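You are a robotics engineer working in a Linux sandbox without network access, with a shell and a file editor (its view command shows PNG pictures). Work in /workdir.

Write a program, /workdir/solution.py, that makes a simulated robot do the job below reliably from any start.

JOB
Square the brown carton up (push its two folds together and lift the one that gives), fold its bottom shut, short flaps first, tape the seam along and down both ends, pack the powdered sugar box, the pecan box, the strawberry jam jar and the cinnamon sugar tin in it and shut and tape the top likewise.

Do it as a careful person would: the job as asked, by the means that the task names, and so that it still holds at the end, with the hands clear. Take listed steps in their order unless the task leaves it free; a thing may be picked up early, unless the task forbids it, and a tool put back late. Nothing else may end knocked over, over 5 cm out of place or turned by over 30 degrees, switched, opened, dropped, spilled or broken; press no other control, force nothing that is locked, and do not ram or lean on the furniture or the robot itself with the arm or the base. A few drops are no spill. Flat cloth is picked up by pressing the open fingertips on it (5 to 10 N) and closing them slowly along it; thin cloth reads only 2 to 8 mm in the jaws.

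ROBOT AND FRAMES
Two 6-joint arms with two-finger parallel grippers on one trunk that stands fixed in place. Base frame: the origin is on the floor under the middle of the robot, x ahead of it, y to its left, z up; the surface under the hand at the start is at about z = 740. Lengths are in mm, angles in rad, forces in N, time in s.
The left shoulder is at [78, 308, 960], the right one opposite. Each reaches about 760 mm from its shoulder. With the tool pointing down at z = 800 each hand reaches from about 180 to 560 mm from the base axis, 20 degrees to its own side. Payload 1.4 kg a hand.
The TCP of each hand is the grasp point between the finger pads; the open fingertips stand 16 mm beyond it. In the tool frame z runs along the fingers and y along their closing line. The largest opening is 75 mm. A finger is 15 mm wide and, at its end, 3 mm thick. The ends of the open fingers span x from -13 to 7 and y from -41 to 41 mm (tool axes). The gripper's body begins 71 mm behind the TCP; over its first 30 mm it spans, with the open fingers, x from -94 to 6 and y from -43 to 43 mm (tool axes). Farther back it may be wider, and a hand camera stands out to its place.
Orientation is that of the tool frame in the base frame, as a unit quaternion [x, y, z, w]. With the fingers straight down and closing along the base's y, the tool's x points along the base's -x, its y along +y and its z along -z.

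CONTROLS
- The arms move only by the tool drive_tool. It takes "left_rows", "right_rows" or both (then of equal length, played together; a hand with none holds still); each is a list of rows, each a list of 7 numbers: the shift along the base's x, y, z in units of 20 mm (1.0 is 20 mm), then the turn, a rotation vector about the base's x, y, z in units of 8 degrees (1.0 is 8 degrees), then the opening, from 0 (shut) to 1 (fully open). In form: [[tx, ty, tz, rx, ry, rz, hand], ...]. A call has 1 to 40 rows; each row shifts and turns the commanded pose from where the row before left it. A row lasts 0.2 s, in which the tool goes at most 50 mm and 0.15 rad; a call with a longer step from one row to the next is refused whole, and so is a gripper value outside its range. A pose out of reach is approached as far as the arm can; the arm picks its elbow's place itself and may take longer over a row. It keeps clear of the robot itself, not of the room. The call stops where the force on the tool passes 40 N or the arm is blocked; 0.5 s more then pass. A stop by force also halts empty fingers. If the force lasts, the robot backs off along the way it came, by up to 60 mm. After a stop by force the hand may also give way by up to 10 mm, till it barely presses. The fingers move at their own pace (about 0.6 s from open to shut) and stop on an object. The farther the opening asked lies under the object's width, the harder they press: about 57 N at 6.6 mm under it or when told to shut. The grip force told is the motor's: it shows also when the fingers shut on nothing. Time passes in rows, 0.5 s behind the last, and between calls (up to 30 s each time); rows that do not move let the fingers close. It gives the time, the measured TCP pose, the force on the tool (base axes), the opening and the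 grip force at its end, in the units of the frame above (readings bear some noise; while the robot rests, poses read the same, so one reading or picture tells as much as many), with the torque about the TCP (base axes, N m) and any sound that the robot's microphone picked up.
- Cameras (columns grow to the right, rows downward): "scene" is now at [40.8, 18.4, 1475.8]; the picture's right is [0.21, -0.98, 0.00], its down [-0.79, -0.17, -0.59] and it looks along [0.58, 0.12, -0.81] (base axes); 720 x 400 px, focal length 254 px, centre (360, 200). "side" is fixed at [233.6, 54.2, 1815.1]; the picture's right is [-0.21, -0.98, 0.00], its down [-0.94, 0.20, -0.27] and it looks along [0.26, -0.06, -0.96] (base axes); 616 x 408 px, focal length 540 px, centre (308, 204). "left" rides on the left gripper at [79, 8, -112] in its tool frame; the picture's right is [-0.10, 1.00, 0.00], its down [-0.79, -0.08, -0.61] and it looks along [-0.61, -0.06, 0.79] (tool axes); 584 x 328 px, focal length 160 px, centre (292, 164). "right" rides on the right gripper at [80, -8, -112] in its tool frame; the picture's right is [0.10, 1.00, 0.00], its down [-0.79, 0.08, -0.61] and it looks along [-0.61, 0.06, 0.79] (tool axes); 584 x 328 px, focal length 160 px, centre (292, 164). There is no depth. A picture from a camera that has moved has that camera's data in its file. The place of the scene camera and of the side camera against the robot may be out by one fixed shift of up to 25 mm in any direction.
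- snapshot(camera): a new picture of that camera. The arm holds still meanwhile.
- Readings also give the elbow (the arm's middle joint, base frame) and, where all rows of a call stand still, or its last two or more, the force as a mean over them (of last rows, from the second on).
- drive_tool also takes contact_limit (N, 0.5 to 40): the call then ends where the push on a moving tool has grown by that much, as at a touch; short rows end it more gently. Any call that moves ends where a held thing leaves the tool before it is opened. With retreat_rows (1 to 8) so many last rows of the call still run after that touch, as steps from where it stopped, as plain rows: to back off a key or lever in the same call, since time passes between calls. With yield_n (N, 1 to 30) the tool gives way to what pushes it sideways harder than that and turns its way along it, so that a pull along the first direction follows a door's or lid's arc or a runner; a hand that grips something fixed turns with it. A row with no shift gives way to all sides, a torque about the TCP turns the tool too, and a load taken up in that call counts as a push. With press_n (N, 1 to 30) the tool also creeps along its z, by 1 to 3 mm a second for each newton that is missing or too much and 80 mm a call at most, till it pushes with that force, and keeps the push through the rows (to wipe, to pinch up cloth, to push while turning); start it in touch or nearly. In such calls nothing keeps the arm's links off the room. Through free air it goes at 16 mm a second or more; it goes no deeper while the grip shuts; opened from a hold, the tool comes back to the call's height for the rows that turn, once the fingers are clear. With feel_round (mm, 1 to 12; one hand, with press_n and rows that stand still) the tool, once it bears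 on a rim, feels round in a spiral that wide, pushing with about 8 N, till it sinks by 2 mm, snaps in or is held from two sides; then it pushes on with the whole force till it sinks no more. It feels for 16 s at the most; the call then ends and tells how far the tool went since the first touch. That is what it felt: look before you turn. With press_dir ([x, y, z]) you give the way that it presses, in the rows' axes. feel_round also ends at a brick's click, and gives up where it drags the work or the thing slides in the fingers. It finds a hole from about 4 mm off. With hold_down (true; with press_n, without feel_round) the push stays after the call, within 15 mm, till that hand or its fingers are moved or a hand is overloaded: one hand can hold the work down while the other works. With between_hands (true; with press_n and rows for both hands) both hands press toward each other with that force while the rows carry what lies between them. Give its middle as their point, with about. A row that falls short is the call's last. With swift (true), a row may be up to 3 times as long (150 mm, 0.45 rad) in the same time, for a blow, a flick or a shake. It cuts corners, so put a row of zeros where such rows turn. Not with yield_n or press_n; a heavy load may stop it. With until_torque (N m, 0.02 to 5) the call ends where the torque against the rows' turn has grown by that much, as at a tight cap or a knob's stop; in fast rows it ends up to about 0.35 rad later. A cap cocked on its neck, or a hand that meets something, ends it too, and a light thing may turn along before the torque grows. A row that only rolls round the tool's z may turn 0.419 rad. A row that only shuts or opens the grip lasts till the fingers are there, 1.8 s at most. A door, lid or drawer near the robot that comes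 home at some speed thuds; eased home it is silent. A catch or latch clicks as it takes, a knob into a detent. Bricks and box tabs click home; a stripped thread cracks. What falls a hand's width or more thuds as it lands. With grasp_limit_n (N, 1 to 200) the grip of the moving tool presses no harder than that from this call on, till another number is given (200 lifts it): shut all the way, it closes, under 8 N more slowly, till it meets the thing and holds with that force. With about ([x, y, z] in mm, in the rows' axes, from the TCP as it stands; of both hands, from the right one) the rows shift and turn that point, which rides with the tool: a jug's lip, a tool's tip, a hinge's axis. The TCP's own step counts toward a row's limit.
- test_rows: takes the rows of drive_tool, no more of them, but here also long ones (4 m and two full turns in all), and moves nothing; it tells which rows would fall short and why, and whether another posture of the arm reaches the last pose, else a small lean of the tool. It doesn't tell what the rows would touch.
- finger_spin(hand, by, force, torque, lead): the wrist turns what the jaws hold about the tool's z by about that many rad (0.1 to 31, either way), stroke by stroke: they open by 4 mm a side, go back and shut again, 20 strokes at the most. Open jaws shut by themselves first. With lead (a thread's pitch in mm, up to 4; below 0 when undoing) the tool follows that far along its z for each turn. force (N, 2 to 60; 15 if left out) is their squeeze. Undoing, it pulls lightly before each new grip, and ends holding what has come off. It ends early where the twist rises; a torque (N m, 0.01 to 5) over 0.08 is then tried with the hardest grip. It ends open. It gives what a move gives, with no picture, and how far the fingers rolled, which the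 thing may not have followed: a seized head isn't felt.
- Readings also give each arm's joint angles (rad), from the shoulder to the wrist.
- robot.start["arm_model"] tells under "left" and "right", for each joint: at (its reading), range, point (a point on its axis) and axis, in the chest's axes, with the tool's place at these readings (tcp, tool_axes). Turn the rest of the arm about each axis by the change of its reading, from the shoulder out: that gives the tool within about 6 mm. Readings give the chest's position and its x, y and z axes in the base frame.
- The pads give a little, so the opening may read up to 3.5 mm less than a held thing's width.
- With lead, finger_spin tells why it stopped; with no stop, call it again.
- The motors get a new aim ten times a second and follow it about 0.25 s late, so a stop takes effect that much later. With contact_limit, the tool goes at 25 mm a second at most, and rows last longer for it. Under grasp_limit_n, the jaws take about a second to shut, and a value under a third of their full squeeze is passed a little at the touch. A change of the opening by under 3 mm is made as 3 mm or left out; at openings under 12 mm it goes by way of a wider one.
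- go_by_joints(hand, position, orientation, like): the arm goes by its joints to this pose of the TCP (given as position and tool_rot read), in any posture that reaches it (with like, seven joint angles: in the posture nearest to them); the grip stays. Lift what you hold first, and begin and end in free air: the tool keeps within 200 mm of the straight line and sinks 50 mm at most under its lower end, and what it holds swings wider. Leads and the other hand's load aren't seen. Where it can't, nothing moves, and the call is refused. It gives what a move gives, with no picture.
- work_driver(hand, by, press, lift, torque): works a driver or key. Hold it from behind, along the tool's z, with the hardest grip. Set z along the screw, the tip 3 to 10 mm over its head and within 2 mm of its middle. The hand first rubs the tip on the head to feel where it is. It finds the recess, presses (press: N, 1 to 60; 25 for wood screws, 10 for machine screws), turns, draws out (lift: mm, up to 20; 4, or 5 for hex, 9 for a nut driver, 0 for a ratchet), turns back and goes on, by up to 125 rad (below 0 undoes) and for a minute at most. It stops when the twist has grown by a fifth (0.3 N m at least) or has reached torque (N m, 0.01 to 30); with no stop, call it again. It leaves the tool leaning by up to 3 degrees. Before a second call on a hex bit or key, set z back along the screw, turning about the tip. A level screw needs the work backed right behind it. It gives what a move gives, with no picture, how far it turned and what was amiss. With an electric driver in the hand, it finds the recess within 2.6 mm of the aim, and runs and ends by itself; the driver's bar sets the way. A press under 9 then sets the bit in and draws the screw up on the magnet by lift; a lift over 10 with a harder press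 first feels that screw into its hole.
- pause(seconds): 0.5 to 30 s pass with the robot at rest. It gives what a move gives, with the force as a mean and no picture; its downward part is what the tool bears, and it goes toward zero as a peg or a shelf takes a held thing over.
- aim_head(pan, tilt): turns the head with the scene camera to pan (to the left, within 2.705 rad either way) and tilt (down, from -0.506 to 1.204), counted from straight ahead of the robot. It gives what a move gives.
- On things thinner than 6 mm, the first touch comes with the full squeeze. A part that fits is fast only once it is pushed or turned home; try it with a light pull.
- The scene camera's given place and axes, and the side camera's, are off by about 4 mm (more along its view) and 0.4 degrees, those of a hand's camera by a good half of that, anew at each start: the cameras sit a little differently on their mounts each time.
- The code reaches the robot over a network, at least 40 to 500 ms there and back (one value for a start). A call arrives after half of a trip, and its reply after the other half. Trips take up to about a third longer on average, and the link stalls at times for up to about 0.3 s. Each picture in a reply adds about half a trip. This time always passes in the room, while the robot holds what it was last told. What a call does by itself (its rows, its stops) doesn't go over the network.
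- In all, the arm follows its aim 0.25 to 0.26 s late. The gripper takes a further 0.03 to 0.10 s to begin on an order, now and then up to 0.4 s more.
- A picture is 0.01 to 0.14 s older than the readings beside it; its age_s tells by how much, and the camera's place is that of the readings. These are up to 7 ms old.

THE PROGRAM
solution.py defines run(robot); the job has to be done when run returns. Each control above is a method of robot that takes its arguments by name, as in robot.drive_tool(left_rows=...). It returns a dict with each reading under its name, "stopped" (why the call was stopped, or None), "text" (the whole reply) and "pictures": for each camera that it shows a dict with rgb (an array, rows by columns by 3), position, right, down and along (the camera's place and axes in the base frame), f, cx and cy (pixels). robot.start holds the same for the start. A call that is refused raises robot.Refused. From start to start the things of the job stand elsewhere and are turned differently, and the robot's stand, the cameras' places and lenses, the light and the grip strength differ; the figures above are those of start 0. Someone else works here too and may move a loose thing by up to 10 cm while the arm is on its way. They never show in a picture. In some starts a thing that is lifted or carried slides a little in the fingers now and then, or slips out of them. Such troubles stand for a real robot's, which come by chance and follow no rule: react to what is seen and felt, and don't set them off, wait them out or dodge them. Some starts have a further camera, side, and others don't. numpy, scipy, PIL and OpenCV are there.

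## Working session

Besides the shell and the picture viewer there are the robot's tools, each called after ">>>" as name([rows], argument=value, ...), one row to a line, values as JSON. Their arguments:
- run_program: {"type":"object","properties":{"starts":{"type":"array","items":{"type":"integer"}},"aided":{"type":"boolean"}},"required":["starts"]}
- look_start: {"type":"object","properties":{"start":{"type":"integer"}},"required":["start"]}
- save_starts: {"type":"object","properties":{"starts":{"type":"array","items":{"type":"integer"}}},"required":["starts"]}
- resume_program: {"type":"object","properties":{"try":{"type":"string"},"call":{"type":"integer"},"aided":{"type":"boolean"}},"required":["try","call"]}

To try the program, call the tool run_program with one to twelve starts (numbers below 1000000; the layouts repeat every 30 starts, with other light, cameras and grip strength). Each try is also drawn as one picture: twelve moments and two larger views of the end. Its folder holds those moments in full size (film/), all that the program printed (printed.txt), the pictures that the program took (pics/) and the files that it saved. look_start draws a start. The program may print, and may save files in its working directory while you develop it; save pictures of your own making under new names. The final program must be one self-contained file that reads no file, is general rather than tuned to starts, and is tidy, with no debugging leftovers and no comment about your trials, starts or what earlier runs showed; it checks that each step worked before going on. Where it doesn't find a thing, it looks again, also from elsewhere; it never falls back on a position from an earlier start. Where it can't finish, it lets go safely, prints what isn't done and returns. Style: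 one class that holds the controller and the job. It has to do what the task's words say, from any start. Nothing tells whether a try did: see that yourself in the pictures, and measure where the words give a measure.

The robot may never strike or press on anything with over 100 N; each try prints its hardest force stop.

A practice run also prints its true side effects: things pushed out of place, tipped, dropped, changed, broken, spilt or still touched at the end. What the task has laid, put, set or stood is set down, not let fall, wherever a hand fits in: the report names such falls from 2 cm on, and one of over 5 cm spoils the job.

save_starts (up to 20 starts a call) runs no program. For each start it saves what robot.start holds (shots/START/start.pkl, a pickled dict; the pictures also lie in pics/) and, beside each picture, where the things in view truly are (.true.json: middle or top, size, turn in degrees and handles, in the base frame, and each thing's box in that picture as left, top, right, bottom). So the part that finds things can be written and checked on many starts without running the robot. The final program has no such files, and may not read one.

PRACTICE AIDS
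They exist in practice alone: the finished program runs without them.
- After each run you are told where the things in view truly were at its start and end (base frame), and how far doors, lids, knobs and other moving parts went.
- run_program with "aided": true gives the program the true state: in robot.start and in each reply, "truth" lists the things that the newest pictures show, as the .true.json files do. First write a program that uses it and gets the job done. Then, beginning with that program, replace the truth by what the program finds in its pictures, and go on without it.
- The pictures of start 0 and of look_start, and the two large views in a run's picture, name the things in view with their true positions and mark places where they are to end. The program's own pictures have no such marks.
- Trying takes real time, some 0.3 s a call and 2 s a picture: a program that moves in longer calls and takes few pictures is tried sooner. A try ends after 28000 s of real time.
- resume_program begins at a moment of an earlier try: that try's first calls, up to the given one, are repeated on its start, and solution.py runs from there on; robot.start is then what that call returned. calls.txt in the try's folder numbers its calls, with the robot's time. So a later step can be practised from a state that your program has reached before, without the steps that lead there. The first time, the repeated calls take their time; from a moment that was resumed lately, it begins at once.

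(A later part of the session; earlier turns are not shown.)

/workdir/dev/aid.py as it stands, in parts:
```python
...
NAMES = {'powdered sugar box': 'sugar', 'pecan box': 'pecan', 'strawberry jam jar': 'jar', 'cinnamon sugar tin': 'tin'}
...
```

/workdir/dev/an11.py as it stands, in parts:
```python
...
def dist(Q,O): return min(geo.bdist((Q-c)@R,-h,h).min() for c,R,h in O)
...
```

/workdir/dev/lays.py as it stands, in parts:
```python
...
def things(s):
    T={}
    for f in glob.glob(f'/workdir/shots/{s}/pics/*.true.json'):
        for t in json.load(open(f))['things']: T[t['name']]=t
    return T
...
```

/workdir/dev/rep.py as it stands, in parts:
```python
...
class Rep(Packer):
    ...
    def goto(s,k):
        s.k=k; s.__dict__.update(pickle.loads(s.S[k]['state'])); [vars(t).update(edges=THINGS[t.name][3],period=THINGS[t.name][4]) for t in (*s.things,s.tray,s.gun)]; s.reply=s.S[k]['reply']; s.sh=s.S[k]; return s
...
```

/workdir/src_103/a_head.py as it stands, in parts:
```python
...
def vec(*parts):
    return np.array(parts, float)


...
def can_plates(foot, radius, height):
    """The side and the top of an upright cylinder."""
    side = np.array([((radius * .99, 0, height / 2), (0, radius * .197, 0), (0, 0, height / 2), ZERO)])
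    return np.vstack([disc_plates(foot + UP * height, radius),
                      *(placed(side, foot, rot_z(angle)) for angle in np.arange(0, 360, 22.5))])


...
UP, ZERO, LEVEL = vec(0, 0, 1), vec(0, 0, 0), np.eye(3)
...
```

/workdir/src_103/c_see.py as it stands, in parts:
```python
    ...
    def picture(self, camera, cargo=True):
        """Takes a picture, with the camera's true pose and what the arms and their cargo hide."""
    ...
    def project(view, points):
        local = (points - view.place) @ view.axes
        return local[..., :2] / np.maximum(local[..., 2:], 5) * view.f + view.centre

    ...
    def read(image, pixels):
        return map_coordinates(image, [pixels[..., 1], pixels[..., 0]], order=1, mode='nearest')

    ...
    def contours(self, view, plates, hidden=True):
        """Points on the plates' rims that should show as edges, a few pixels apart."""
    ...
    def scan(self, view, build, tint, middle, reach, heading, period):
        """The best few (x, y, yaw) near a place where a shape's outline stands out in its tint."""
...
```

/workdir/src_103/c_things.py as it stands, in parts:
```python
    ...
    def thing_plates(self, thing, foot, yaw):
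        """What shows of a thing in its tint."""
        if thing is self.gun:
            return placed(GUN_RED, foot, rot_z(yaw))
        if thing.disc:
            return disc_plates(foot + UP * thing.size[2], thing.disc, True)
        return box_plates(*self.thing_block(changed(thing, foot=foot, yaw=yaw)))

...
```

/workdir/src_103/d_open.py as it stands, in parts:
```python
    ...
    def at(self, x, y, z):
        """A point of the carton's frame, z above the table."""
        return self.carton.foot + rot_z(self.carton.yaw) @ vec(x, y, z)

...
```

```bash
cd /workdir; cat dev/aid.py | head -150; cat tools/mk2.sh
```

```text
# ======================= practice harness (never part of the final program)
import pickle, glob, sys, time, os, json
np.set_printoptions(precision=0, suppress=True, linewidth=200)
CFG = dict(stop=None, pics=True, vision=False)
NAMES = {'powdered sugar box': 'sugar', 'pecan box': 'pecan', 'strawberry jam jar': 'jar', 'cinnamon sugar tin': 'tin'}
def true_carton(T, th0=2.):
    """R, O (front wall centre), theta, flap angles by true name"""
    th = th0
    for k, f in (('left wall', lambda v: v), ('right wall', lambda v: v), ('back wall', lambda v: 180 - v)):
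        if k in T: th = f(T[k]['now']); break
    u = vec(cos(th), 0, sin(th)); n = vec(-sin(th), 0, cos(th))
    W = {'front': vec(0, 0, 0), 'left': vec(-100, 0, 1.9) + 70 * u + 1.9 * n, 'right': vec(100, 0, 1.9) + 70 * u - 1.9 * n, 'back': vec(0, 0, 3.8) + 140 * u}
    M = []; Q = []
    if 'carton' in T and T['carton']['size'][2] < 10: M.append(vec(0, 0, 0)); Q.append(T['carton']['centre'])
    for w, c in W.items():
        if w + ' wall' in T: M.append(c); Q.append(T[w + ' wall']['centre'])
        for e, s in (('bottom', -1), ('top', 1)):
            t = T.get(f'{w} {e} flap')
            if t: M.append(c + vec(0, s * (55.6 if w in ('front', 'back') else 51.8), 0)); Q.append(t['pivot'])
    if len(M) < 3: return None
    M = np.array(M); Q = np.array(Q, float)
    if np.linalg.svd(M - M.mean(0))[1][1] < 20: return None
    R = Rotation.align_vectors(Q - Q.mean(0), M - M.mean(0))[0].as_matrix(); O = Q.mean(0) - R @ M.mean(0)
    return dict(R=R, O=O, th=th, c=O + R @ (vec(0, 0, 1.9) + 70 * u), W={w: O + R @ c for w, c in W.items()}, fl={k[:-5]: t['now'] for k, t in T.items() if 'flap' in k})
def as_record(t, old=None):
    R, th = t['R'], t['th']
    if abs(R[2, 1]) > .7:
        X = R[:, 0] * np.sign(R[:, 0] @ rot_z(old.yaw if old is not None else -80)[:, 0]); yaw = atan2(X[1], X[0]); C = rot_z(yaw); end = 'top' if R[2, 1] > 0 else 'bottom'
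        loc = {w: C.T @ (p - t['c']) for w, p in t['W'].items()}
        who = dict(left=min(loc, key=lambda w: loc[w][0]), right=max(loc, key=lambda w: loc[w][0]), near=min(loc, key=lambda w: loc[w][1]), far=max(loc, key=lambda w: loc[w][1]))
        d = loc[who['far']] - loc[who['near']]
        fl = {k: t['fl'].get(f'{w} {end}', old.flaps[k] if old is not None and old.hinge else 0) for k, w in who.items()}
        return Record(foot=vec(*t['c'][:2], TABLE), yaw=yaw, shear=atan2(d[1], d[0]), hinge=HINGE_INVERTED if t['c'][2] > 835 else HINGE_UPRIGHT, flaps=fl)
    X = R[:, 0] * np.sign(-R[1, 0]); low = min(('front', 'back'), key=lambda w: t['W'][w][2])
    return Record(foot=vec(*t['W'][low][:2], TABLE), yaw=atan2(X[1], X[0]), shear=th, hinge=0, flaps={})
class Dev(Packer):
    def __init__(s, robot):
        super().__init__(robot); s.n = 0; s.th = 2.; s.t0 = time.time(); s.current = ''; s.tried = {}; s.c0 = time.process_time()
        if robot.start['t'] > 0:
            for f in sorted(glob.glob('/workdir/runs/*/marks.json'), reverse=True):
                hit = [m for m in json.load(open(f)) if -.01 < robot.start['t'] - m[0] < 31 and np.abs(vec(*m[1], *m[2]) - vec(*robot.start['left_position'], *robot.start['right_position'])).max() < 3]
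                if hit: s.__dict__.update(pickle.load(open(f[:-10] + f'state{hit[-1][3]}.pkl', 'rb'))); break
            else: raise SystemExit(f'no state {robot.start["t"]} {robot.start["left_position"]} {robot.start["right_position"]}')
        s.logf = open('log.txt', 'w'); s.marks = []; s.shots = []; s.truths = robot.start.get('truth') or []; s.out = []
        if CFG.get('fresh', True): s.tried = {}
    def log(s, *a): print(*a, file=s.logf, flush=True)
    def truth(s): return {t['name'].replace('brown carton ', '').replace('brown ', ''): t for t in s.truths}
    def state(s):
        t = true_carton(s.truth(), s.th)
        if not t: return ''
        s.th = t['th']; r = as_record(t); R = t['R']; tilt = max(min(abs(R[2, i]), np.sqrt(max(0, 1 - R[2, i] ** 2))) for i in range(3))
        fl = ' '.join(f"{k[0]}{k.split()[1][0].upper()}={v:.0f}" for k, v in sorted(t['fl'].items(), key=lambda x: x[0].split()[::-1]) if abs(v) > 2.5 and not (abs(v - 90) < 1.5 and (s.sealed and 'bottom' in k or s.carton and s.carton.taped)))
        return f"| c {t['c'][0]:.0f},{t['c'][1]:.0f},{t['c'][2] - 740:.0f} yaw {r.yaw:.0f} th {r.shear:.0f} " + (f"up {np.round(R[2] * 100).astype(int).tolist()} ".replace(' ', '') + ' ' if tilt > .03 else '') + fl
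    def felt(s, h):
        a = s.arm[h]; q = s.joints(h); qc = s.solve(h, *a.command)[0] + a.offset; f, sag = s.lag(h, q, np.radians(a.push) * STIFFNESS)
        tau = STIFFNESS * np.radians(qc - q - a.trim - a.slack * f - sag)
        if a.weight: tau = tau - s.torques(h, q, UP * a.weight[0], a.weight[1])
        J = np.array([s.torques(h, q, e, a.at) for e in LEVEL]); W = 1 / (STIFFNESS * np.radians(f))
        return np.linalg.lstsq((J * W).T, tau * W, rcond=None)[0]
    def true_roller(s):
        g = s.truth().get('red tape gun'); t = true_carton(s.truth(), s.th)
        if not (g and s.gun.held and t): return ''
        G = s.gun_in_hand(s.gun.hold)[1]; u = unit(vec(*g['handles'][0]) - g['centre']); u0 = unit(vec(-94, -17, 0))
        G = Rotation.align_vectors([u, G[:, 2]], [u0, UP], [10, 1])[0].as_matrix(); c = as_record(t, s.carton)
        return 'R' + I(rot_z(c.yaw).T @ (g['centre'] + G @ (ROLLER - vec(0, 0, 29)) - c.foot) - UP * (c.hinge + 6)) + ' '
    def rel(s, h): return I(rot_z(s.carton.yaw).T @ (s.where(h) - s.carton.foot) - UP * (s.carton.hinge + 6) * (s.gun.held == h)) if s.carton else I(s.where(h))
    def call(s, control, **kw):
        r = super().call(control, **kw); s.n += 1
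        if r.get('truth') is not None: s.truths = r['truth']
        f = sys._getframe(1)
        while f.f_code.co_name in ('play', 'go', 'step', 'call', 'picture', 'between', 'roll', 'look', '<listcomp>'): f = f.f_back
        who = f.f_code.co_name + (':' + f.f_back.f_code.co_name if f.f_code.co_name in ('travel', 'settle', 'park', 'line_up', 'let_go') else f':{f.f_lineno - f.f_code.co_firstlineno}')
        if control == 'snapshot':
            s.shots.append(dict(n=s.n, cam=kw['camera'], who=who, step=s.current, truth=s.truth(), pic={k: v for k, v in r['pictures'][kw['camera']].items() if k != 'rgb'}, head=s.reply.get('head pan, tilt'),
                                state=pickle.dumps({k: getattr(s, k) for k in ('arm', 'carton', 'gun', 'things', 'tray', 'scene_error', 'doubt', 'sealed', 'edge', 'spot')}), reply={k: v for k, v in s.reply.items() if k not in ('pictures', 'truth', 'text', 'arm_model')}))
        if control == 'drive_tool':
            C = rot_z(s.carton.yaw) if s.carton else LEVEL; o = ''
            for h in HANDS:
                if h + '_rows' in kw and not who.startswith('travel') or r['stopped']: o += f"{h[0]}{s.rel(h)} e{I(C.T @ (s.where(h) - s.aim(h).point))} F{I(C.T @ s.felt(h))} w{s.width(h):.0f} "
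            if o: o += s.true_roller()
            for k, v in NAMES.items():
                t = s.truth().get(k)
                if t and k == getattr(s, 'packing', '') and 'pack' in s.current: o += f"{v}{I(C.T @ (vec(*t['centre']) - s.carton.foot))} h{t['foot_top_z'][0] - 740:.0f},{t['foot_top_z'][1] - t['foot_top_z'][0]:.0f} "
            extra = [l[:170] for l in r['text'].split('\n') if not l.startswith(('t:', 'left_', 'right_', 'chest', 'head', 'left joints', 'right joints', 'stop'))] + ([r['stopped'][:110]] if r['stopped'] else [])
            if not who.startswith(('settle', 'line_up', 'travel')) or extra or who.startswith('travel') and CFG.get('travels'): s.log(f"#{s.n} {who} {o}{s.state()}", *[' >>' + e for e in extra if e])
        return r
    def measure(s, *a, **k):
        v, s.fits = super().measure(*a, **k); return v, s.fits
    def look(s, *hands, **k):
        before = {h: s.where(h) for h in hands}; out = super().look(*hands, **k); s.nl = 0; c = s.carton; t = true_carton(s.truth(), s.th); C = rot_z(c.yaw)
        o = f'  #{s.n} look ' + ' '.join(f'{n[0]}{100 * f.share:.0f}' for n, f in s.fits.items()) + ' ' + ''.join(f'{h[0]}{s.rel(h)}d{I(C.T @ (s.where(h) - before[h]))} ' for h in hands) + s.true_roller()
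        if t:
            r = as_record(t, c); o += f'err{I([*(C.T @ (c.foot - r.foot))[:2], wrap(c.yaw - r.yaw, 180), c.shear - r.shear])} ' + ('WRONG SHAPE ' if r.hinge != c.hinge else '')
            if c.hinge and r.hinge: o += ' '.join(f'{n[0]}={c.flaps[n]:.0f}/{r.flaps[n]:.0f}' for n in SIDES if abs(c.flaps[n] - r.flaps[n]) > 7 or n in k.get('flaps', ()))
        else: o += f'c{I([*c.foot[:2], c.yaw, c.shear, c.hinge])} {I(c.flaps.values())}'
        s.log(o); return out
    def thing_err(s, thing):
        t = s.truth().get(thing.name.replace('tape', 'red tape'))
        return t and thing.foot is not None and [*(thing.foot[:2] - t['centre'][:2]), wrap(thing.yaw - t['yaw'], thing.period or .01)]
    def find(s, view, thing, *a):
        ok = super().find(view, thing, *a); e = s.thing_err(thing)
        if view.name != 'scene' or not ok or e and np.linalg.norm(e[:2]) > 18: s.log(f'  #{s.n} find {view.name[0]} {thing.name[:5]} {ok}', I(e) if e else '')
        return ok
    def look_at(s, thing, hand):
        b = s.where(hand)
        s.fits = {hand: Record(share=0, points=0)}
        try: d = super().look_at(thing, hand)
        finally: e = s.thing_err(thing); s.log(f'  #{s.n} look_at {thing.name[:5]} {hand[0]}{100 * s.fits[hand].share:.0f}/{s.fits[hand].points} d{I(s.where(hand) - b)}', I(e) if e else '')
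        return d
    def calibrate(s):
        super().calibrate(); s.log('   scene', I(s.scene_error[:3]), 'offsets', *[s.arm[h].offset.round(1).tolist() for h in HANDS])
    def check_hold(s):
        a = super().check_hold(); s.log(f'  #{s.n} hold', I(s.gun.hold.point - TAPING_HOLD.point), I(turn_of(s.gun.hold.rot @ TAPING_HOLD.rot.T))); return a
    def tape_shows(s, *a, **k):
        t = super().tape_shows(*a, **k); s.log('   tape', a[0], k, ''.join('.#'[int(x)] for x in t)); return t
    def mark(s):
        st = {k: v for k, v in s.__dict__.items() if k not in ('robot', 'reply', 'logf', 'marks', 'shots', 'truths', 'shapes', 't0', 'c0', 'out', 'views', 'fits')}
        pickle.dump(st, open(f'state{s.n}.pkl', 'wb')); r = s.reply
        s.marks.append([r['t'], list(r['left_position']), list(r['right_position']), s.n]); json.dump(s.marks, open('marks.json', 'w'))
    def choose(s, hand, options, *a, **k):
        b = super().choose(hand, options, *a, **k); f = sys._getframe(1)
        import traceback
        if b[0] < 9 and not any(k in g.f_code.co_name for g, _ in traceback.walk_stack(f) for k in ('rate_', 'better_', 'relay_', 'choose_thing', 'best_push')): s.log(f'   {f.f_code.co_name} {b[0]:.0f} {str(b[1])[:20]}')
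        return b
    def choose_thing(s, things):
        b = super().choose_thing(things); s.packing = b[0].name; s.log('   chosen', b[0].name, I(b[0].foot), b[1], b[3] and I(b[3].foot), 'of', len(things)); return b
    def slide_flat(s, path):
        s.log('   slide', I([*s.carton.foot[:2], s.carton.yaw]), [I([*a[:2], b]) for a, b in path]); super().slide_flat(path)
    def back_off(s):
        s.log('!! TROUBLE', sys.exc_info()[1]); s.troubles = getattr(s, 'troubles', 0) + 1; s.out[-1] += '!'; super().back_off()
    def take_step(s, name, step):
        if CFG['stop'] and CFG['stop'] in name or getattr(s, 'troubles', 0) > CFG.get('bad', 7): raise StopIteration
        s.current = name; s.log(f'== {name} {s.attempt} (call {s.n})'); w = name.split(); s.out.append(f"{w[0][:2]}{w[2][:2] if len(w) > 2 else ''}@{s.n}")
        super().take_step(name, step); s.mark()
    def work(s):
        s.troubles = 0
        try: super().work()
        except StopIteration: pass
        finally: pickle.dump(s.shots, open('shots.pkl', 'wb')); print(*s.out, f'end@{s.n} real {time.time() - s.t0:.0f}s cpu {time.process_time() - s.c0:.0f}', s.state())
def I(v): return '(' + ','.join(str(int(round(x))) for x in v) + ')'
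def run(robot): Dev(robot).work()
#!/bin/bash
# mk2.sh [python statement for CFG] [extra files]
cd /workdir; cfg="$1"; shift; cat src/*.py dev/aid.py "$@" > solution.py; echo "CFG.update($cfg)" >> solution.py; python3 -m pyflakes solution.py 2>/dev/null | grep -v "imported but\|redefinition"; python3 -c "import ast;ast.parse(open('solution.py').read())"
```

```bash
cd /workdir; grep -n "chosen\|TROUBLE\|^== " runs/103_start50/log.txt | tail -42 | cut -c1-150; cat dev/rep.py; python3 tools/pn.py 1 2 - 103_50#547s
```

```text
27:== square the carton up 0 (call 39)
56:== stand the carton up 0 (call 104)
74:== fold the short bottom flaps 0 (call 135)
84:== fold the short bottom flaps 1 (call 150)
94:== fold the long bottom flaps 0 (call 166)
153:== tape the bottom 0 (call 254)
183:== tape the bottom 1 (call 295)
242:== tape the bottom 2 (call 382)
247:== turn the carton over 0 (call 386)
260:== pack the things 0 (call 408)
269:   chosen powdered sugar box (459,61,744) left (440,52,744) of 4
281:== pack the things 1 (call 447)
282:   chosen powdered sugar box (444,54,744) right None of 4
297:== pack the things 2 (call 475)
298:   chosen pecan box (362,69,744) left (412,38,744) of 3
310:== pack the things 3 (call 494)
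311:   chosen pecan box (415,36,744) right None of 3
326:== pack the things 4 (call 523)
328:   chosen cinnamon sugar tin (353,-32,744) right None of 2
343:== pack the things 5 (call 546)
345:   chosen strawberry jam jar (457,-204,744) left (370,-18,744) of 1
346:!! TROUBLE the left hand cannot reach where it has to go
347:== find the carton again 0 (call 548)
349:== pack the things 6 (call 549)
351:   chosen strawberry jam jar (456,-205,744) left (370,-18,744) of 1
352:!! TROUBLE the left hand cannot reach where it has to go
353:== find the carton again 1 (call 550)
355:== pack the things 7 (call 551)
357:   chosen strawberry jam jar (469,-196,744) left (370,-18,744) of 1
358:!! TROUBLE the left hand cannot reach where it has to go
359:== find the carton again 2 (call 552)
361:== pack the things 8 (call 553)
363:   chosen strawberry jam jar (469,-196,744) left (370,-18,744) of 1
364:!! TROUBLE the left hand cannot reach where it has to go
365:== find the carton again 3 (call 554)
367:== pack the things 9 (call 555)
369:   chosen strawberry jam jar (468,-196,744) left (370,-18,744) of 1
370:!! TROUBLE the left hand cannot reach where it has to go
371:== find the carton again 4 (call 556)
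373:== pack the things 10 (call 557)
375:   chosen strawberry jam jar (470,-195,744) left (370,-18,744) of 1
376:!! TROUBLE the left hand cannot reach where it has to go
"""replay of pictures from runs >= 092: Rep(run).at(k) restores the program's state before picture k"""
import sys,glob,json,pickle,time
sys.path.insert(0,'/workdir/tools'); from pn import files
exec(''.join(open(f).read() for f in sorted(glob.glob('/workdir/src/*.py'))))
exec(open('/workdir/dev/aid.py').read().split('class Dev')[0])
def I(v): return '(' + ','.join(str(int(round(x))) for x in v) + ')'
class Rep(Packer):
    def __init__(s,run):
        s.S,s.F=files(run)
        class R: start=s.S[0]['reply']; Refused=KeyError
        super().__init__(R); s.run=run
    def index(s,n,cam='s'): return min((k for k in range(len(s.S)) if s.S[k]['cam'].startswith(cam)),key=lambda k:abs(s.S[k]['n']-n))
    def goto(s,k):
        s.k=k; s.__dict__.update(pickle.loads(s.S[k]['state'])); [vars(t).update(edges=THINGS[t.name][3],period=THINGS[t.name][4]) for t in (*s.things,s.tray,s.gun)]; s.reply=s.S[k]['reply']; s.sh=s.S[k]; return s
    def call(s,control,**kw):
        k=next(k for k in range(s.k,len(s.S)) if s.S[k]['cam']==kw['camera']); sh=s.S[k]
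        return {'pictures':{sh['cam']:{**sh['pic'],'rgb':cv2.imread(s.F[k])[...,::-1]}}}
    def true(s):
        t=true_carton(s.sh['truth'],88); return t and as_record(t,s.carton)
    def err(s,c=None):
        c=c or s.carton; r=s.true(); return vec(*(rot_z(c.yaw).T@(c.foot-r.foot))[:2],wrap(c.yaw-r.yaw,180),c.shear-r.shear)
    def draw(s,view,plates,im=None,col=(0,255,0),sc=2):
        if im is None: im=cv2.resize(np.uint8(np.clip(np.exp(view.light)-DARK,0,255))[...,::-1],None,fx=sc,fy=sc)
        for p in s.contours(view,plates).pixels: cv2.circle(im,tuple(np.int32((p+.5)*sc)),1,col,-1)
        return im
```

View /workdir/view/a.png

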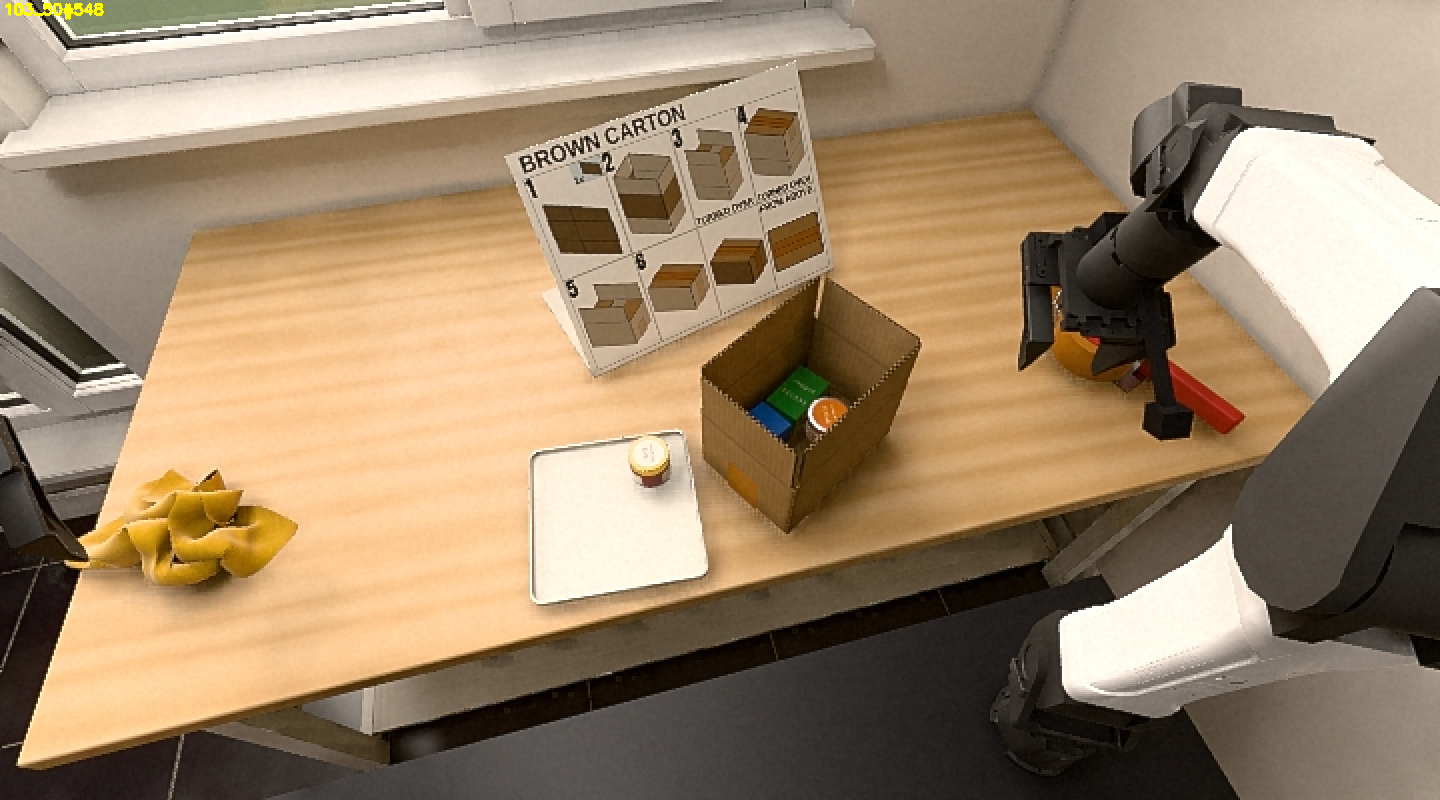

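```bash
cd /workdir; cat src/c_see.py
```

```text
    # ------------------------------------------------------------------ fitting shapes to pictures

    def picture(self, camera, cargo=True):
        """Takes a picture, with the camera's true pose and what the arms and their cargo hide."""
        shot = self.call('snapshot', camera=camera)['pictures'][camera]
        u, _, vt = np.linalg.svd(np.column_stack([shot['right'], shot['down'], shot['along']]))
        light = np.log(cv2.GaussianBlur(np.float32(shot['rgb']), (0, 0), .7) + DARK)
        view = Record(name=camera, place=vec(*shot['position']), axes=u @ vt, f=shot['f'], light=light,
                      centre=vec(shot['cx'], shot['cy']) - .5, fields={}, free=np.ones(light.shape[:2], np.float32),
                      arms=np.vstack([box_plates(*part) for hand in HANDS if hand != camera
                                      for part in self.arm_blocks(hand)]))
        if camera == 'scene':
            view.place, view.axes = view.place + self.scene_error[:3], turned(self.scene_error[3:]) @ view.axes
            view.pivot = view.place
            return view
        (read, read_rot), (point, rot) = self.reading(camera), self.pose(camera)
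        view.place, view.axes = point + rot @ read_rot.T @ (view.place - read), rot @ read_rot.T @ view.axes
        view.pivot, half = self.where(camera), self.width(camera) / 2
        finger = np.array([(7, -1, 18), (-13, 4, 18), (7, 4, 18), (7, 24, -62), (7, -1, -62), (-80, -1, -62)])
        finger = finger + (0, half, 0)
        body = [*product((6, -80), (-45, 45), (-64, -90)), (-11, -30, -150), (-11, 30, -150)]
        for corners in (finger, finger * (1, -1, 1), np.array(body), *self.arm[camera].outline * cargo):
            cv2.fillConvexPoly(view.free, cv2.convexHull(np.int32(self.project(view, point + corners @ rot.T))), 0)
        view.free = cv2.erode(view.free, np.ones((7, 7)))
        return view

    def arm_blocks(self, hand):
        places = self.forward(hand, self.joints(hand))[2]
        upper = block(places[1], frame(places[2] - places[1], vec(.01, 1, .02)), (-45, -45, 0), (45, 45, 300))
        return self.hand_blocks(hand, way(*self.pose(hand), grip=self.width(hand)), cargo=False) + [upper]

    @staticmethod
    def project(view, points):
        local = (points - view.place) @ view.axes
        return local[..., :2] / np.maximum(local[..., 2:], 5) * view.f + view.centre

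    @staticmethod
    def rays(view, pixels):
        return np.column_stack([(pixels - view.centre) / view.f, np.ones(len(pixels))]) @ view.axes.T

    @staticmethod
    def read(image, pixels):
        return map_coordinates(image, [pixels[..., 1], pixels[..., 0]], order=1, mode='nearest')

    @staticmethod
    def peek(view, image, pixels, layer=0):
        """The image's nearest pixels: rougher than `read`, and faster."""
        high, wide = view.free.shape
        columns, rows = (np.clip(pixels[..., k] + .5, 0, size - 1).astype(np.int32) for k, size in ((0, wide), (1, high)))
        return image.ravel()[(layer * high + rows) * wide + columns]

    def shows(self, view, points):
        """Which points are in the picture and not hidden by an arm."""
        pixels, depth = self.project(view, points), (points - view.place) @ view.axes[:, 2]
        return ((depth > 25) & (np.abs(pixels - view.centre) < view.centre - 3).all(1) & (self.peek(view, view.free, pixels) > 0)
                & (first_hit(view.arms, view.place, self.rays(view, pixels))[0] > depth))

    @staticmethod
    def edge_field(view, tint, blur):
        """The sharp edges in a tint, one layer for each direction, the layers set one below the other."""
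        if (tint, 0) not in view.fields:
            blends = np.float32([TINTS[name] for name in tint.split()])
            image, layers = cv2.transform(view.light, blends), []
            fine, broad = ([cv2.Sobel(soft, -1, *order) / 8 for order in ((1, 0), (0, 1))]
                           for soft in (image, cv2.GaussianBlur(image, (0, 0), 3)))
            y, x = np.mgrid[-4:5, -4:5]
            for a in np.arange(DIRECTIONS) * 180 / DIRECTIONS:
                line = np.exp(-((x * cos(a) + y * sin(a)) / .6) ** 2 - ((y * cos(a) - x * sin(a)) / 3.6) ** 2)
                slope = cv2.filter2D(cv2.addWeighted(fine[0], cos(a), fine[1], sin(a), 0), -1, line / line.sum())
                sharp = np.abs(slope) - np.abs(cv2.addWeighted(broad[0], cos(a), broad[1], sin(a), 0)) * 1.2
                layers.append(reduce(np.maximum, cv2.split(sharp), 0) ** 2)
            layers = np.array(layers)
            layers /= cv2.dilate(layers.max(0), np.ones((3, 3))) + FAINT ** 2
            if tint == BROWN:
                layers *= cv2.dilate(cv2.erode(np.clip(image[..., 1] * 14 - .8, 0, 1), np.ones((3, 3))), np.ones((7, 7)))
            view.fields[tint, 0] = layers.reshape(-1, layers.shape[2])
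        if (tint, blur) not in view.fields:
            soft = cv2.GaussianBlur(view.fields[tint, 0], (0, 0), blur).reshape(DIRECTIONS, *view.free.shape)
            soft = np.minimum(1, (soft - soft.mean(0)) * (.9 + 1.6 * blur))
            soft[:, [0, -1]] = soft[:, :, [0, -1]] = 0
            view.fields[tint, blur] = soft.reshape(-1, soft.shape[2])
        return view.fields[tint, blur]

    def contours(self, view, plates, hidden=True):
        """Points on the plates' rims that should show as edges, a few pixels apart."""
        nearest = max(40, np.linalg.norm(plates[:, 0] - view.place, axis=1).min())
        apart = min(3.5 if view.name == 'scene' else 7, np.abs(plates[:, 1:3]).max() * view.f / nearest / 4)
        spacing, marks = max(4, .8 * apart * nearest / view.f), []
        for k, plate in enumerate(plates):
            if plate[3, 0]:
                marks += [(k, 1, cos(a), sin(a), 0, -sin(a), cos(a)) for a in range(0, 360, 6)]
            for side, sign in () if plate[3, 0] else product((1, 2), (1, -1)):
                count = max(1, round(2 * np.linalg.norm(plate[side]) / spacing))
                marks += [(k, 1, u, sign, 0, 1, 0) if side == 1 else (k, 1, sign, u, 0, 0, 1)
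                          for u in (2 * np.arange(count) + 1) / count - 1]
        marks = np.array(marks)
        index, mix = marks[:, 0].astype(int), marks[:, 1:4]
        points, run = (np.einsum('nk,nkd->nd', part, plates[index, :3]) for part in (mix, marks[:, 4:]))
        pixels, depth = self.project(view, points), (points - view.place) @ view.axes[:, 2]
        tangent = self.project(view, points + run / np.linalg.norm(run, axis=1)[:, None]) - pixels
        stretch = np.linalg.norm(tangent, axis=1)
        normal = tangent[:, ::-1] * (1, -1) / (stretch[:, None] + 1e-9)
        aside = np.maximum(1.2, 2.5 * view.f / np.maximum(depth, 25))[:, None] * normal
        (far_a, hit_a), (far_b, hit_b) = (first_hit(plates, view.place, self.rays(view, pixels + sign * aside))
                                          for sign in (1, -1))
        facing = np.cross(plates[:, 1], plates[:, 2])
        facing /= np.linalg.norm(facing, axis=1)[:, None]
        rim = (far_a > 1e5) != (far_b > 1e5)
        jump = np.abs(((plates[hit_a, 0] - plates[hit_b, 0]) * facing[hit_a]).sum(1))
        crease = (np.abs((facing[hit_a] * facing[hit_b]).sum(1)) < .8) & (far_a + far_b > 2 * depth - 1)
        real = (np.maximum(far_a, far_b) > 1e5) | crease | ((jump > 6) & (np.abs(far_a - far_b) > 9 + .01 * depth))
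        real |= plates[index, 3, 1] > 0
        real &= first_hit(plates * vec(1, .99, .99, 1)[:, None], view.place, self.rays(view, pixels))[0] > depth - 3
        real &= (stretch * depth > .25 * view.f) & (self.shows(view, points) if hidden else True)
        kept = np.flatnonzero(real)[np.argsort(~rim[real], kind='stable')]
        kept = kept[np.unique(np.floor(pixels[kept] / apart) @ (1, 1e5), return_index=True)[1]]
        normal = (normal * np.where(far_a > far_b, 1, -1)[:, None])[kept]
        return Record(index=index[kept], mix=mix[kept], points=points[kept], pixels=pixels[kept], normal=normal,
                      rim=rim[kept], layer=np.int32(np.round(np.arctan2(*normal.T[::-1]) / np.pi * DIRECTIONS)) % DIRECTIONS)

    def match(self, view, tint, blur, pixels, layer):
        """How well each point lies on an edge that runs its way, up to 1."""
        return self.peek(view, self.edge_field(view, tint, blur), pixels, layer)

    def fit(self, view, build, start, doubt, tint):
        """Moves the parameters of a shape, within their covariance, till its edges lie on the picture's.

        Tells the parameters and their new covariance, how many points should show, the share of
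        these that do, and a score to compare fits by.
        """
        root, count, random = np.linalg.cholesky(doubt), len(start), np.random.default_rng(0)

        def linear(change):
            marks = self.contours(view, build(start + root @ change))
            nudged = [self.project(view, np.einsum('nk,nkd->nd', marks.mix,
                                                   build(start + root @ (change + step))[marks.index, :3]))
                      for step in np.eye(count) / 20]
            return marks, (np.array(nudged) - marks.pixels) * 20

        def search(base, crowd, blurs):
            """Breeds the changes that match best, from blurred edges to sharp ones; the best comes first."""
            for blur in blurs:
                mixes = random.integers(50, size=(3, 500))
                pixels = marks.pixels + np.tensordot(crowd - base, slopes, 1)
                worth = self.match(view, tint, blur, pixels, marks.layer).sum(1) * .4 - (crowd ** 2).sum(1) / 2
                best = crowd[np.argsort(-worth)[:50]]
                crowd = np.vstack([best, best[mixes[0]] + .45 * (best[mixes[1]] - best[mixes[2]])])
            return crowd

        change = np.zeros(count)
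        marks, slopes = linear(change)
        if len(marks.index) < 8:
            return Record(values=start, doubt=doubt, points=0, share=0., score=0.)
        _, sway, modes = np.linalg.svd((slopes * marks.normal).sum(2).T / math.sqrt(len(marks.index)), full_matrices=False)
        modes = modes[:max(1, (sway > .4).sum())]
        crowd = random.normal(size=(1200, len(modes))) * random.uniform(.4, 1.5, (1200, 1)) @ modes
        if sway[0] > 6 and view.name in HANDS:
            crowd = search(change, np.vstack([crowd, -crowd]), (8, 8, 4, 4))
            change = crowd[0]
            marks, slopes = linear(change)
        change = search(change, crowd, (4, 4, 2, 2, 2, 1, 1) if sway[0] > 3 else (2, 2, 1, 1, 1))[0]
        for reach in (2.5, 1.7, 1.2):
            marks, slopes = linear(change)
            across, offsets = (slopes * marks.normal).sum(2).T, np.arange(-6, 6.1, .5)
            probes = marks.pixels[:, None] + offsets[:, None] * marks.normal[:, None]
            probes[..., 1] += marks.layer[:, None] * len(view.free)
            profile = self.read(self.edge_field(view, tint, 0), probes)
            base = change
            for _ in range(3):
                miss = offsets - (across @ (change - base))[:, None]
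                pull = profile * np.exp(-(miss / reach) ** 2 / 2)
                support = pull.sum(1)
                weight = (.8 if view.name == 'scene' else .25) * support / (support + 1)
                knowledge = across.T @ (across * weight[:, None]) + np.eye(count)
                error = (pull * miss).sum(1) / (support + 1e-9)
                change = change + np.linalg.solve(knowledge, 1.4 * across.T @ (weight * error) - change)
        found = (profile * np.exp(-(miss / 2) ** 2 / 2)).max(1)
        return Record(values=start + root @ change, doubt=root @ np.linalg.inv(knowledge) @ root.T, points=len(found),
                      share=found.sum() / max(1, len(found)), score=(found - .45).sum() - change @ change / 2)

    def scan(self, view, build, tint, middle, reach, heading, period):
        """The best few (x, y, yaw) near a place where a shape's outline stands out in its tint."""
        scale = view.f / max(60, (middle - view.place) @ view.axes[:, 2])
        radius = np.linalg.norm(self.contours(view, build(vec(*middle[:2], 0)), False).points - middle, axis=1).max()
        step = np.clip(radius / 16, 1.4 / scale, 4.5 / scale)
        turns = heading + period * np.linspace(-.5, .5, 1 + int(period * radius / step / 80), endpoint=False)
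        shifts = np.array(list(product(np.arange(-reach, reach + 1, step), repeat=2))) @ np.eye(2, 3)
        image, scores = view.light @ np.float32(TINTS[tint]), []
        for yaw in turns:
            marks = self.contours(view, build(vec(*middle[:2], yaw)), False)
            rim = np.flatnonzero(marks.rim)[::1 + marks.rim.sum() // 50]
            pixels, aside = self.project(view, marks.points[rim] + shifts[:, None]), marks.normal[rim] * step * scale
            contrast = self.peek(view, image, pixels - aside) - self.peek(view, image, pixels + aside)
            scores.append((np.tanh(contrast / .1) * self.peek(view, view.free, pixels)).mean(1))
        scores, found = np.array(scores), []
        for _ in range(3):
            turn, k = np.unravel_index(scores.argmax(), scores.shape)
            found.append(Record(values=vec(*(middle + shifts[k])[:2], turns[turn]), score=scores.max()))
            near = np.abs(wrap(turns - turns[turn], period or 360)) < 20
            scores[np.ix_(near, np.linalg.norm(shifts - shifts[k], axis=1) < 30)] = -1
        return found

    def link(self, view, count):
        """How so many values of a shape and a camera's pose follow from these values and all the errors."""
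        link = np.eye(count + 6, count + 30)
        if view.name in HANDS:
            own = 6 + 6 * HANDS.index(view.name)
            places, axes = self.forward(view.name, self.joints(view.name))[2:]
            link[count:, count:] = np.eye(6, 30, 12 + own)
            link[count:, count + own:count + own + 6] = np.hstack([np.radians(np.cross(axes, view.pivot - places)), axes]).T
        return link

    def measure(self, views, build, start, spread, tint, least=.5):
        """Fits a shape to several pictures, and learns from them how far off the cameras and hands are.

        A Kalman filter's state holds the shape's values, the scene camera's error, each arm's joint
        offsets and each hand's passing error. Where a fit is poor, that arm's offsets are doubted anew.
        The more a fit would move a camera, the better it has to be.
        """
        def fit_within(doubt):
            prior = link @ doubt @ link.T + np.eye(n + 6) * 1e-6
            fit = self.fit(view, lambda v: shifted(build(v[:n]), view.pivot, -v[n:]), link @ state, prior, tint)
            needed = least + .004 * max(0, np.linalg.norm(fit.values[n:-3]) - 12)
            return changed(fit, prior=prior, whole=doubt, good=fit.share > needed and fit.points > 14)

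        n, hands = len(start), [view.name for view in views if view.name in HANDS]
        state, fits = np.concatenate([start, np.zeros(30)]), {}
        doubt = block_diag(np.diag(np.square(spread)), self.doubt * bool(hands), np.diag(np.tile(HAND_DOUBT, 2) ** 2))
        for view in views:
            link, anew = self.link(view, n), np.zeros(n + 30)
            anew[n + 6:n + 18] = np.square(JOINT_DOUBT * 2) * np.repeat([view.name == hand for hand in HANDS], 6)
            fit = fit_within(doubt + np.diag(anew) / 200)
            if fit.share < .56 and anew.any():
                other = fit_within(doubt + np.diag(anew) * 1.5)
                fit = other if other.score > fit.score + 6 and other.points > 30 else fit
            fits[view.name], view.share = fit, fit.share * fit.good
            if fit.good:
                rot = turned(fit.values[-3:])
                view.place = view.pivot + rot @ (view.place - view.pivot) + fit.values[n:-3]
                view.axes = rot @ view.axes
                gain = fit.whole @ link.T @ np.linalg.inv(fit.prior)
                state = state + gain @ (fit.values - link @ state)
                doubt = fit.whole - gain @ (fit.prior - fit.doubt) @ gain.T
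        if hands:
            self.doubt = doubt[n:n + 18, n:n + 18]
            self.scene_error = self.scene_error + state[n:n + 6]
            for k, arm in enumerate(self.arm.values()):
                offset = state[n + 6 + 6 * k:n + 12 + 6 * k]
                arm.offset, arm.q = arm.offset + offset, arm.q + offset
                arm.bias = arm.bias + state[n + 18 + 6 * k:n + 21 + 6 * k]
        return state[:n], fits
```

```bash
cd /workdir; cat > dev/t1.py <<'E'
exec(open('/workdir/dev/rep.py').read())
for run in sys.argv[1:]:
    P=Rep(run)
    for k,sh in enumerate(P.S):
        if sh['cam']=='scene' and 'pack' in sh['step'] and sh['who'].startswith('glances'):
            P.goto(k); view=P.picture('scene')
            for thing in P.things:
                if thing.done: continue
                T=sh['truth'].get(thing.name); middle=thing.foot
                def build(values): return P.thing_plates(thing, vec(*values[:2], middle[2] + sum(values[3:])), values[2])
                o=''
                for place in P.scan(view, build, thing.tint, middle, 150, thing.yaw, thing.period):
                    fit = P.fit(view, build, vec(*place.values, 0), np.diag(np.square((5, 5, 4, 2.5))), thing.edges)
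                    worth = place.score * fit.share * fit.points / max(20, len(P.contours(view, build(fit.values), False).rim))
                    o+=f" | d{math.dist(fit.values[:2],T['centre'][:2]) if T else -1:.0f} sc{place.score:.2f} sh{fit.share:.2f} w{worth:.2f}"
                print(run,sh['n'],NAMES[thing.name],o)
E
python3 dev/t1.py 103_50 | head -16
```

```text
103_50 427 sugar  | d9 sc0.94 sh0.64 w0.60 | d9 sc0.76 sh0.67 w0.50 | d18 sc0.66 sh0.16 w0.10
103_50 427 pecan  | d8 sc0.84 sh0.66 w0.57 | d7 sc0.54 sh0.64 w0.35 | d7 sc0.53 sh0.59 w0.36
103_50 427 jar  | d4 sc0.79 sh0.49 w0.39 | d146 sc0.57 sh0.34 w0.19 | d125 sc0.57 sh0.32 w0.19
103_50 427 tin  | d5 sc0.99 sh0.80 w0.82 | d99 sc0.47 sh0.51 w0.24 | d92 sc0.41 sh0.26 w0.10
103_50 448 sugar  | d8 sc0.92 sh0.69 w0.65 | d26 sc0.65 sh0.44 w0.28 | d19 sc0.61 sh0.38 w0.23
103_50 448 pecan  | d8 sc0.87 sh0.64 w0.58 | d15 sc0.59 sh0.30 w0.18 | d8 sc0.53 sh0.21 w0.12
103_50 448 jar  | d5 sc0.82 sh0.52 w0.43 | d145 sc0.62 sh0.35 w0.22 | d67 sc0.51 sh0.26 w0.14
103_50 448 tin  | d5 sc0.99 sh0.80 w0.77 | d96 sc0.43 sh0.43 w0.18 | d60 sc0.35 sh0.17 w0.07
103_50 477 pecan  | d7 sc0.85 sh0.71 w0.59 | d8 sc0.58 sh0.70 w0.42 | d7 sc0.51 sh0.50 w0.25
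103_50 477 jar  | d164 sc0.85 sh0.38 w0.30 | d5 sc0.81 sh0.50 w0.41 | d146 sc0.58 sh0.33 w0.21
103_50 477 tin  | d5 sc0.99 sh0.79 w0.79 | d96 sc0.45 sh0.46 w0.20 | d126 sc0.37 sh0.28 w0.09
103_50 495 pecan  | d8 sc0.73 sh0.73 w0.56 | d8 sc0.50 sh0.66 w0.36 | d8 sc0.41 sh0.67 w0.29
103_50 495 jar  | d163 sc0.84 sh0.33 w0.27 | d5 sc0.75 sh0.49 w0.38 | d144 sc0.59 sh0.32 w0.20
103_50 495 tin  | d6 sc0.99 sh0.79 w0.79 | d97 sc0.45 sh0.43 w0.18 | d126 sc0.38 sh0.25 w0.09
103_50 525 jar  | d158 sc0.90 sh0.37 w0.38 | d5 sc0.79 sh0.51 w0.37 | d145 sc0.58 sh0.35 w0.20
103_50 525 tin  | d5 sc0.99 sh0.80 w0.79 | d95 sc0.48 sh0.45 w0.23 | d172 sc0.36 sh0.24 w0.09
```

```bash
cd /workdir; cat > dev/t2.py <<'E'
exec(open('/workdir/dev/rep.py').read())
ims=[]
for run in sys.argv[1:]:
    P=Rep(run)
    k=next(k for k,sh in enumerate(P.S) if sh['cam']=='scene' and 'pack' in sh['step'] and sh['who'].startswith('glances'))
    P.goto(k); view=P.picture('scene'); im=cv2.imread(P.F[k])
    c=P.project(view,P.tray.foot+UP*20).astype(int); ims.append(cv2.resize(im[c[1]-45:c[1]+45,c[0]-50:c[0]+50],None,fx=3,fy=3,interpolation=cv2.INTER_CUBIC))
ims+= [ims[0]*0]*(-len(ims)%5)
cv2.imwrite('view/a.png',np.vstack([np.hstack(ims[i:i+5]) for i in range(0,len(ims),5)]))
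E
python3 dev/t2.py 103_50 103_53 103_55 103_58 103_59 103_63 103_76 103_86 103_92 097_68; ls runs/097_start68/pics | tail -3; grep -n "TROUBLE\|chosen" runs/097_start68/log.txt | tail -5 | cut -c1-150
```

```text
749_scene.png
751_scene.json
751_scene.png
400:!! TROUBLE the fingers have missed the cinnamon sugar tin
407:   chosen cinnamon sugar tin (379,60,740) right None of 1
426:!! TROUBLE a thing to be packed does not show
433:!! TROUBLE a thing to be packed does not show
440:!! TROUBLE a thing to be packed does not show
```

View /workdir/view/a.png

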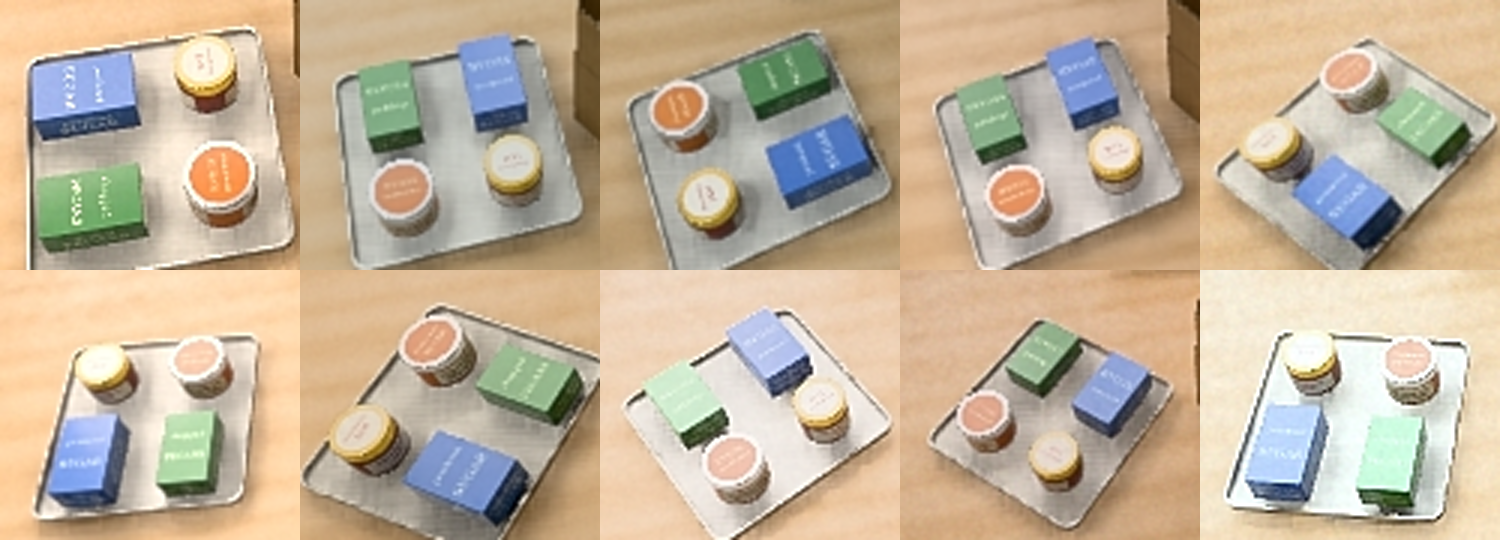

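```bash
cd /workdir; cat > dev/t1.py <<'E'
exec(open('/workdir/dev/rep.py').read())
res={}
for run in sys.argv[1:]:
    P=Rep(run)
    for k,sh in enumerate(P.S):
        if sh['cam']=='scene' and 'pack' in sh['step'] and sh['who'].startswith('glances'):
            P.goto(k); view=P.picture('scene')
            cv2.fillConvexPoly(view.free, cv2.convexHull(np.int32(P.project(view, np.array([P.at(x,y,180) for x in (-102,102) for y in (-72,72)])))), 0)
            for thing in P.things:
                T=sh['truth'].get(thing.name)
                if thing.done or not thing.disc or not T or math.dist(T['centre'][:2],thing.foot[:2])>100: continue
                middle=thing.foot
                def build(values): return P.thing_plates(thing, vec(*values[:2], middle[2] + sum(values[3:])), values[2])
                def can(values): return np.vstack([build(values), can_plates(vec(*values[:2], middle[2] + sum(values[3:])), thing.size[0] / 2, thing.size[2] - .3)])
                places=P.scan(view, build, thing.tint, middle, 150, thing.yaw, thing.period)
                for name,b in (('disc',build),('can',can)):
                    good=bad=0
                    for place in places:
                        fit = P.fit(view, b, vec(*place.values, 0), np.diag(np.square((5, 5, 4, 2.5))), thing.edges)
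                        worth = place.score * fit.share * fit.points / max(20, len(P.contours(view, b(fit.values), False).rim))
                        d=math.dist(fit.values[:2],T['centre'][:2])
                        if d<22: good=max(good,worth)
                        elif all(math.dist(fit.values[:2],o.foot[:2])>42 for o in P.things if o is not thing and not o.done): bad=max(bad,worth)
                    res.setdefault((thing.name,name),[]).append((good,bad))
for k,v in res.items():
    v=np.array(v); print(k,len(v),'good',np.quantile(v[:,0],[0,.05,.5]).round(2).tolist(),'bad',np.quantile(v[:,1],[.5,.95,1]).round(2).tolist(),'minratio',np.sort(v[:,0]/(v[:,1]+1e-3))[:4].round(2).tolist())
E
time python3 dev/t1.py 103_50 103_53 103_55 103_58 103_59 103_63 103_76 103_86 103_92 097_68 097_49 100_76 100_81
```

```text
('strawberry jam jar', 'disc') 59 good [0.21, 0.27, 0.44] bad [0.14, 0.2, 0.22] minratio [1.84, 1.86, 1.9, 1.95]
('strawberry jam jar', 'can') 59 good [0.28, 0.3, 0.41] bad [0.11, 0.17, 0.18] minratio [2.1, 2.12, 2.25, 2.3]
('cinnamon sugar tin', 'disc') 77 good [0.38, 0.39, 0.59] bad [0.07, 0.17, 0.2] minratio [2.28, 2.33, 2.42, 2.47]
('cinnamon sugar tin', 'can') 77 good [0.37, 0.38, 0.51] bad [0.06, 0.13, 0.26] minratio [1.66, 1.92, 2.32, 3.23]
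real	0m32.528s
user	0m31.305s
sys	0m0.605s
```

```bash
cd /workdir; cat > dev/t3.py <<'E'
exec(open('/workdir/dev/rep.py').read())
P=Rep('097_68')
ims=[]
for k in range(len(P.S)-12,len(P.S)):
    sh=P.S[k]; T=sh['truth'].get('strawberry jam jar')
    print(k,sh['n'],sh['cam'],sh['who'],T and (T['centre'],T['size']))
for k in (len(P.S)-4,len(P.S)-3,len(P.S)-2):
    P.goto(k); view=P.picture('scene'); im=cv2.imread(P.F[k]); T=P.sh['truth'].get('strawberry jam jar')
    c=P.project(view,vec(*T['centre'])).astype(int); ims.append(cv2.resize(im[c[1]-50:c[1]+50,c[0]-70:c[0]+70],None,fx=3,fy=3,interpolation=cv2.INTER_CUBIC))
print(T, P.things[2].foot)
cv2.imwrite('view/a.png',np.hstack(ims))
E
python3 dev/t3.py; grep -n "disc\|period" src/*.py | grep -v "^src/a_head\|c_see" | cut -c1-170
```

```text
179 697 right line_up:stow ([464.0, 80.0, 769.0], [50.0, 50.0, 44.0])
180 705 scene glances:4 ([464.0, 80.0, 769.0], [50.0, 50.0, 44.0])
181 707 scene glances:4 ([464.0, 80.0, 769.0], [50.0, 50.0, 44.0])
182 709 scene glances:4 ([464.0, 80.0, 769.0], [50.0, 50.0, 44.0])
183 711 scene look_at_flaps:2 ([464.0, 80.0, 769.0], [50.0, 50.0, 44.0])
184 712 scene glances:4 ([464.0, 80.0, 769.0], [50.0, 50.0, 44.0])
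185 714 scene glances:4 ([464.0, 80.0, 769.0], [50.0, 50.0, 44.0])
186 716 scene glances:4 ([464.0, 80.0, 769.0], [50.0, 50.0, 44.0])
187 718 scene look_at_flaps:2 ([464.0, 80.0, 769.0], [50.0, 50.0, 44.0])
188 719 scene glances:4 ([464.0, 80.0, 769.0], [50.0, 50.0, 44.0])
189 721 scene glances:4 ([464.0, 80.0, 769.0], [50.0, 50.0, 44.0])
190 723 scene glances:4 ([464.0, 80.0, 769.0], [50.0, 50.0, 44.0])
{'name': 'strawberry jam jar', 'centre': [464.0, 80.0, 769.0], 'size': [50.0, 50.0, 44.0], 'yaw': 58.0, 'tilt': 91, 'foot_top_z': [734.0, 804.0]} [368. -19. 740.]
src/c_things.py:150:        if thing.disc:
src/c_things.py:151:            return disc_plates(foot + UP * thing.size[2], thing.disc, True)
src/c_things.py:160:        for place in self.scan(view, build, thing.tint, middle, reach, thing.yaw, thing.period):
src/c_things.py:168:            thing.yaw += wrap(values[2] - thing.yaw, thing.period) if thing.period else 0
src/c_things.py:176:            return np.vstack([plates, can_plates(foot, thing.size[0] / 2, thing.size[2] - .3)]) if thing.disc else plates
src/c_things.py:186:        thing.foot, thing.yaw = vec(*values[:2], thing.foot[2]), values[2] * bool(thing.period)
src/h_pack.py:7:        beyond = rot[:, 2] * (14, 14, 0) * bool(thing.disc)
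src/h_pack.py:13:        cameras = [inward + by for by in (80, -80, 100, -100, 50, -50)] if thing.disc else [thing.yaw + 90, thing.yaw - 90]
src/h_pack.py:24:            for yaw in (0,) if thing.disc else range(0, 180, 20):
src/h_pack.py:37:        cameras = [outward + by for by in (180, 150, -150, 120, -120)] if thing.disc else [thing.yaw + 90, thing.yaw - 90]
src/h_pack.py:43:                for (taken, there), half in product(places, range(0, 360, 40 if thing.disc else 180)):
src/h_pack.py:108:        x, y, lean, tilt = (49, -25, -4, 14) if thing.disc else (47, 36, 15, 16)
src/h_pack.py:119:        low, loose = (47.5 if thing.disc else 40) - 3.5 * thing.end, thing.size[0] + 11
src/h_pack.py:121:        for share in (1, 1.35 if thing.disc else 1.15):
```

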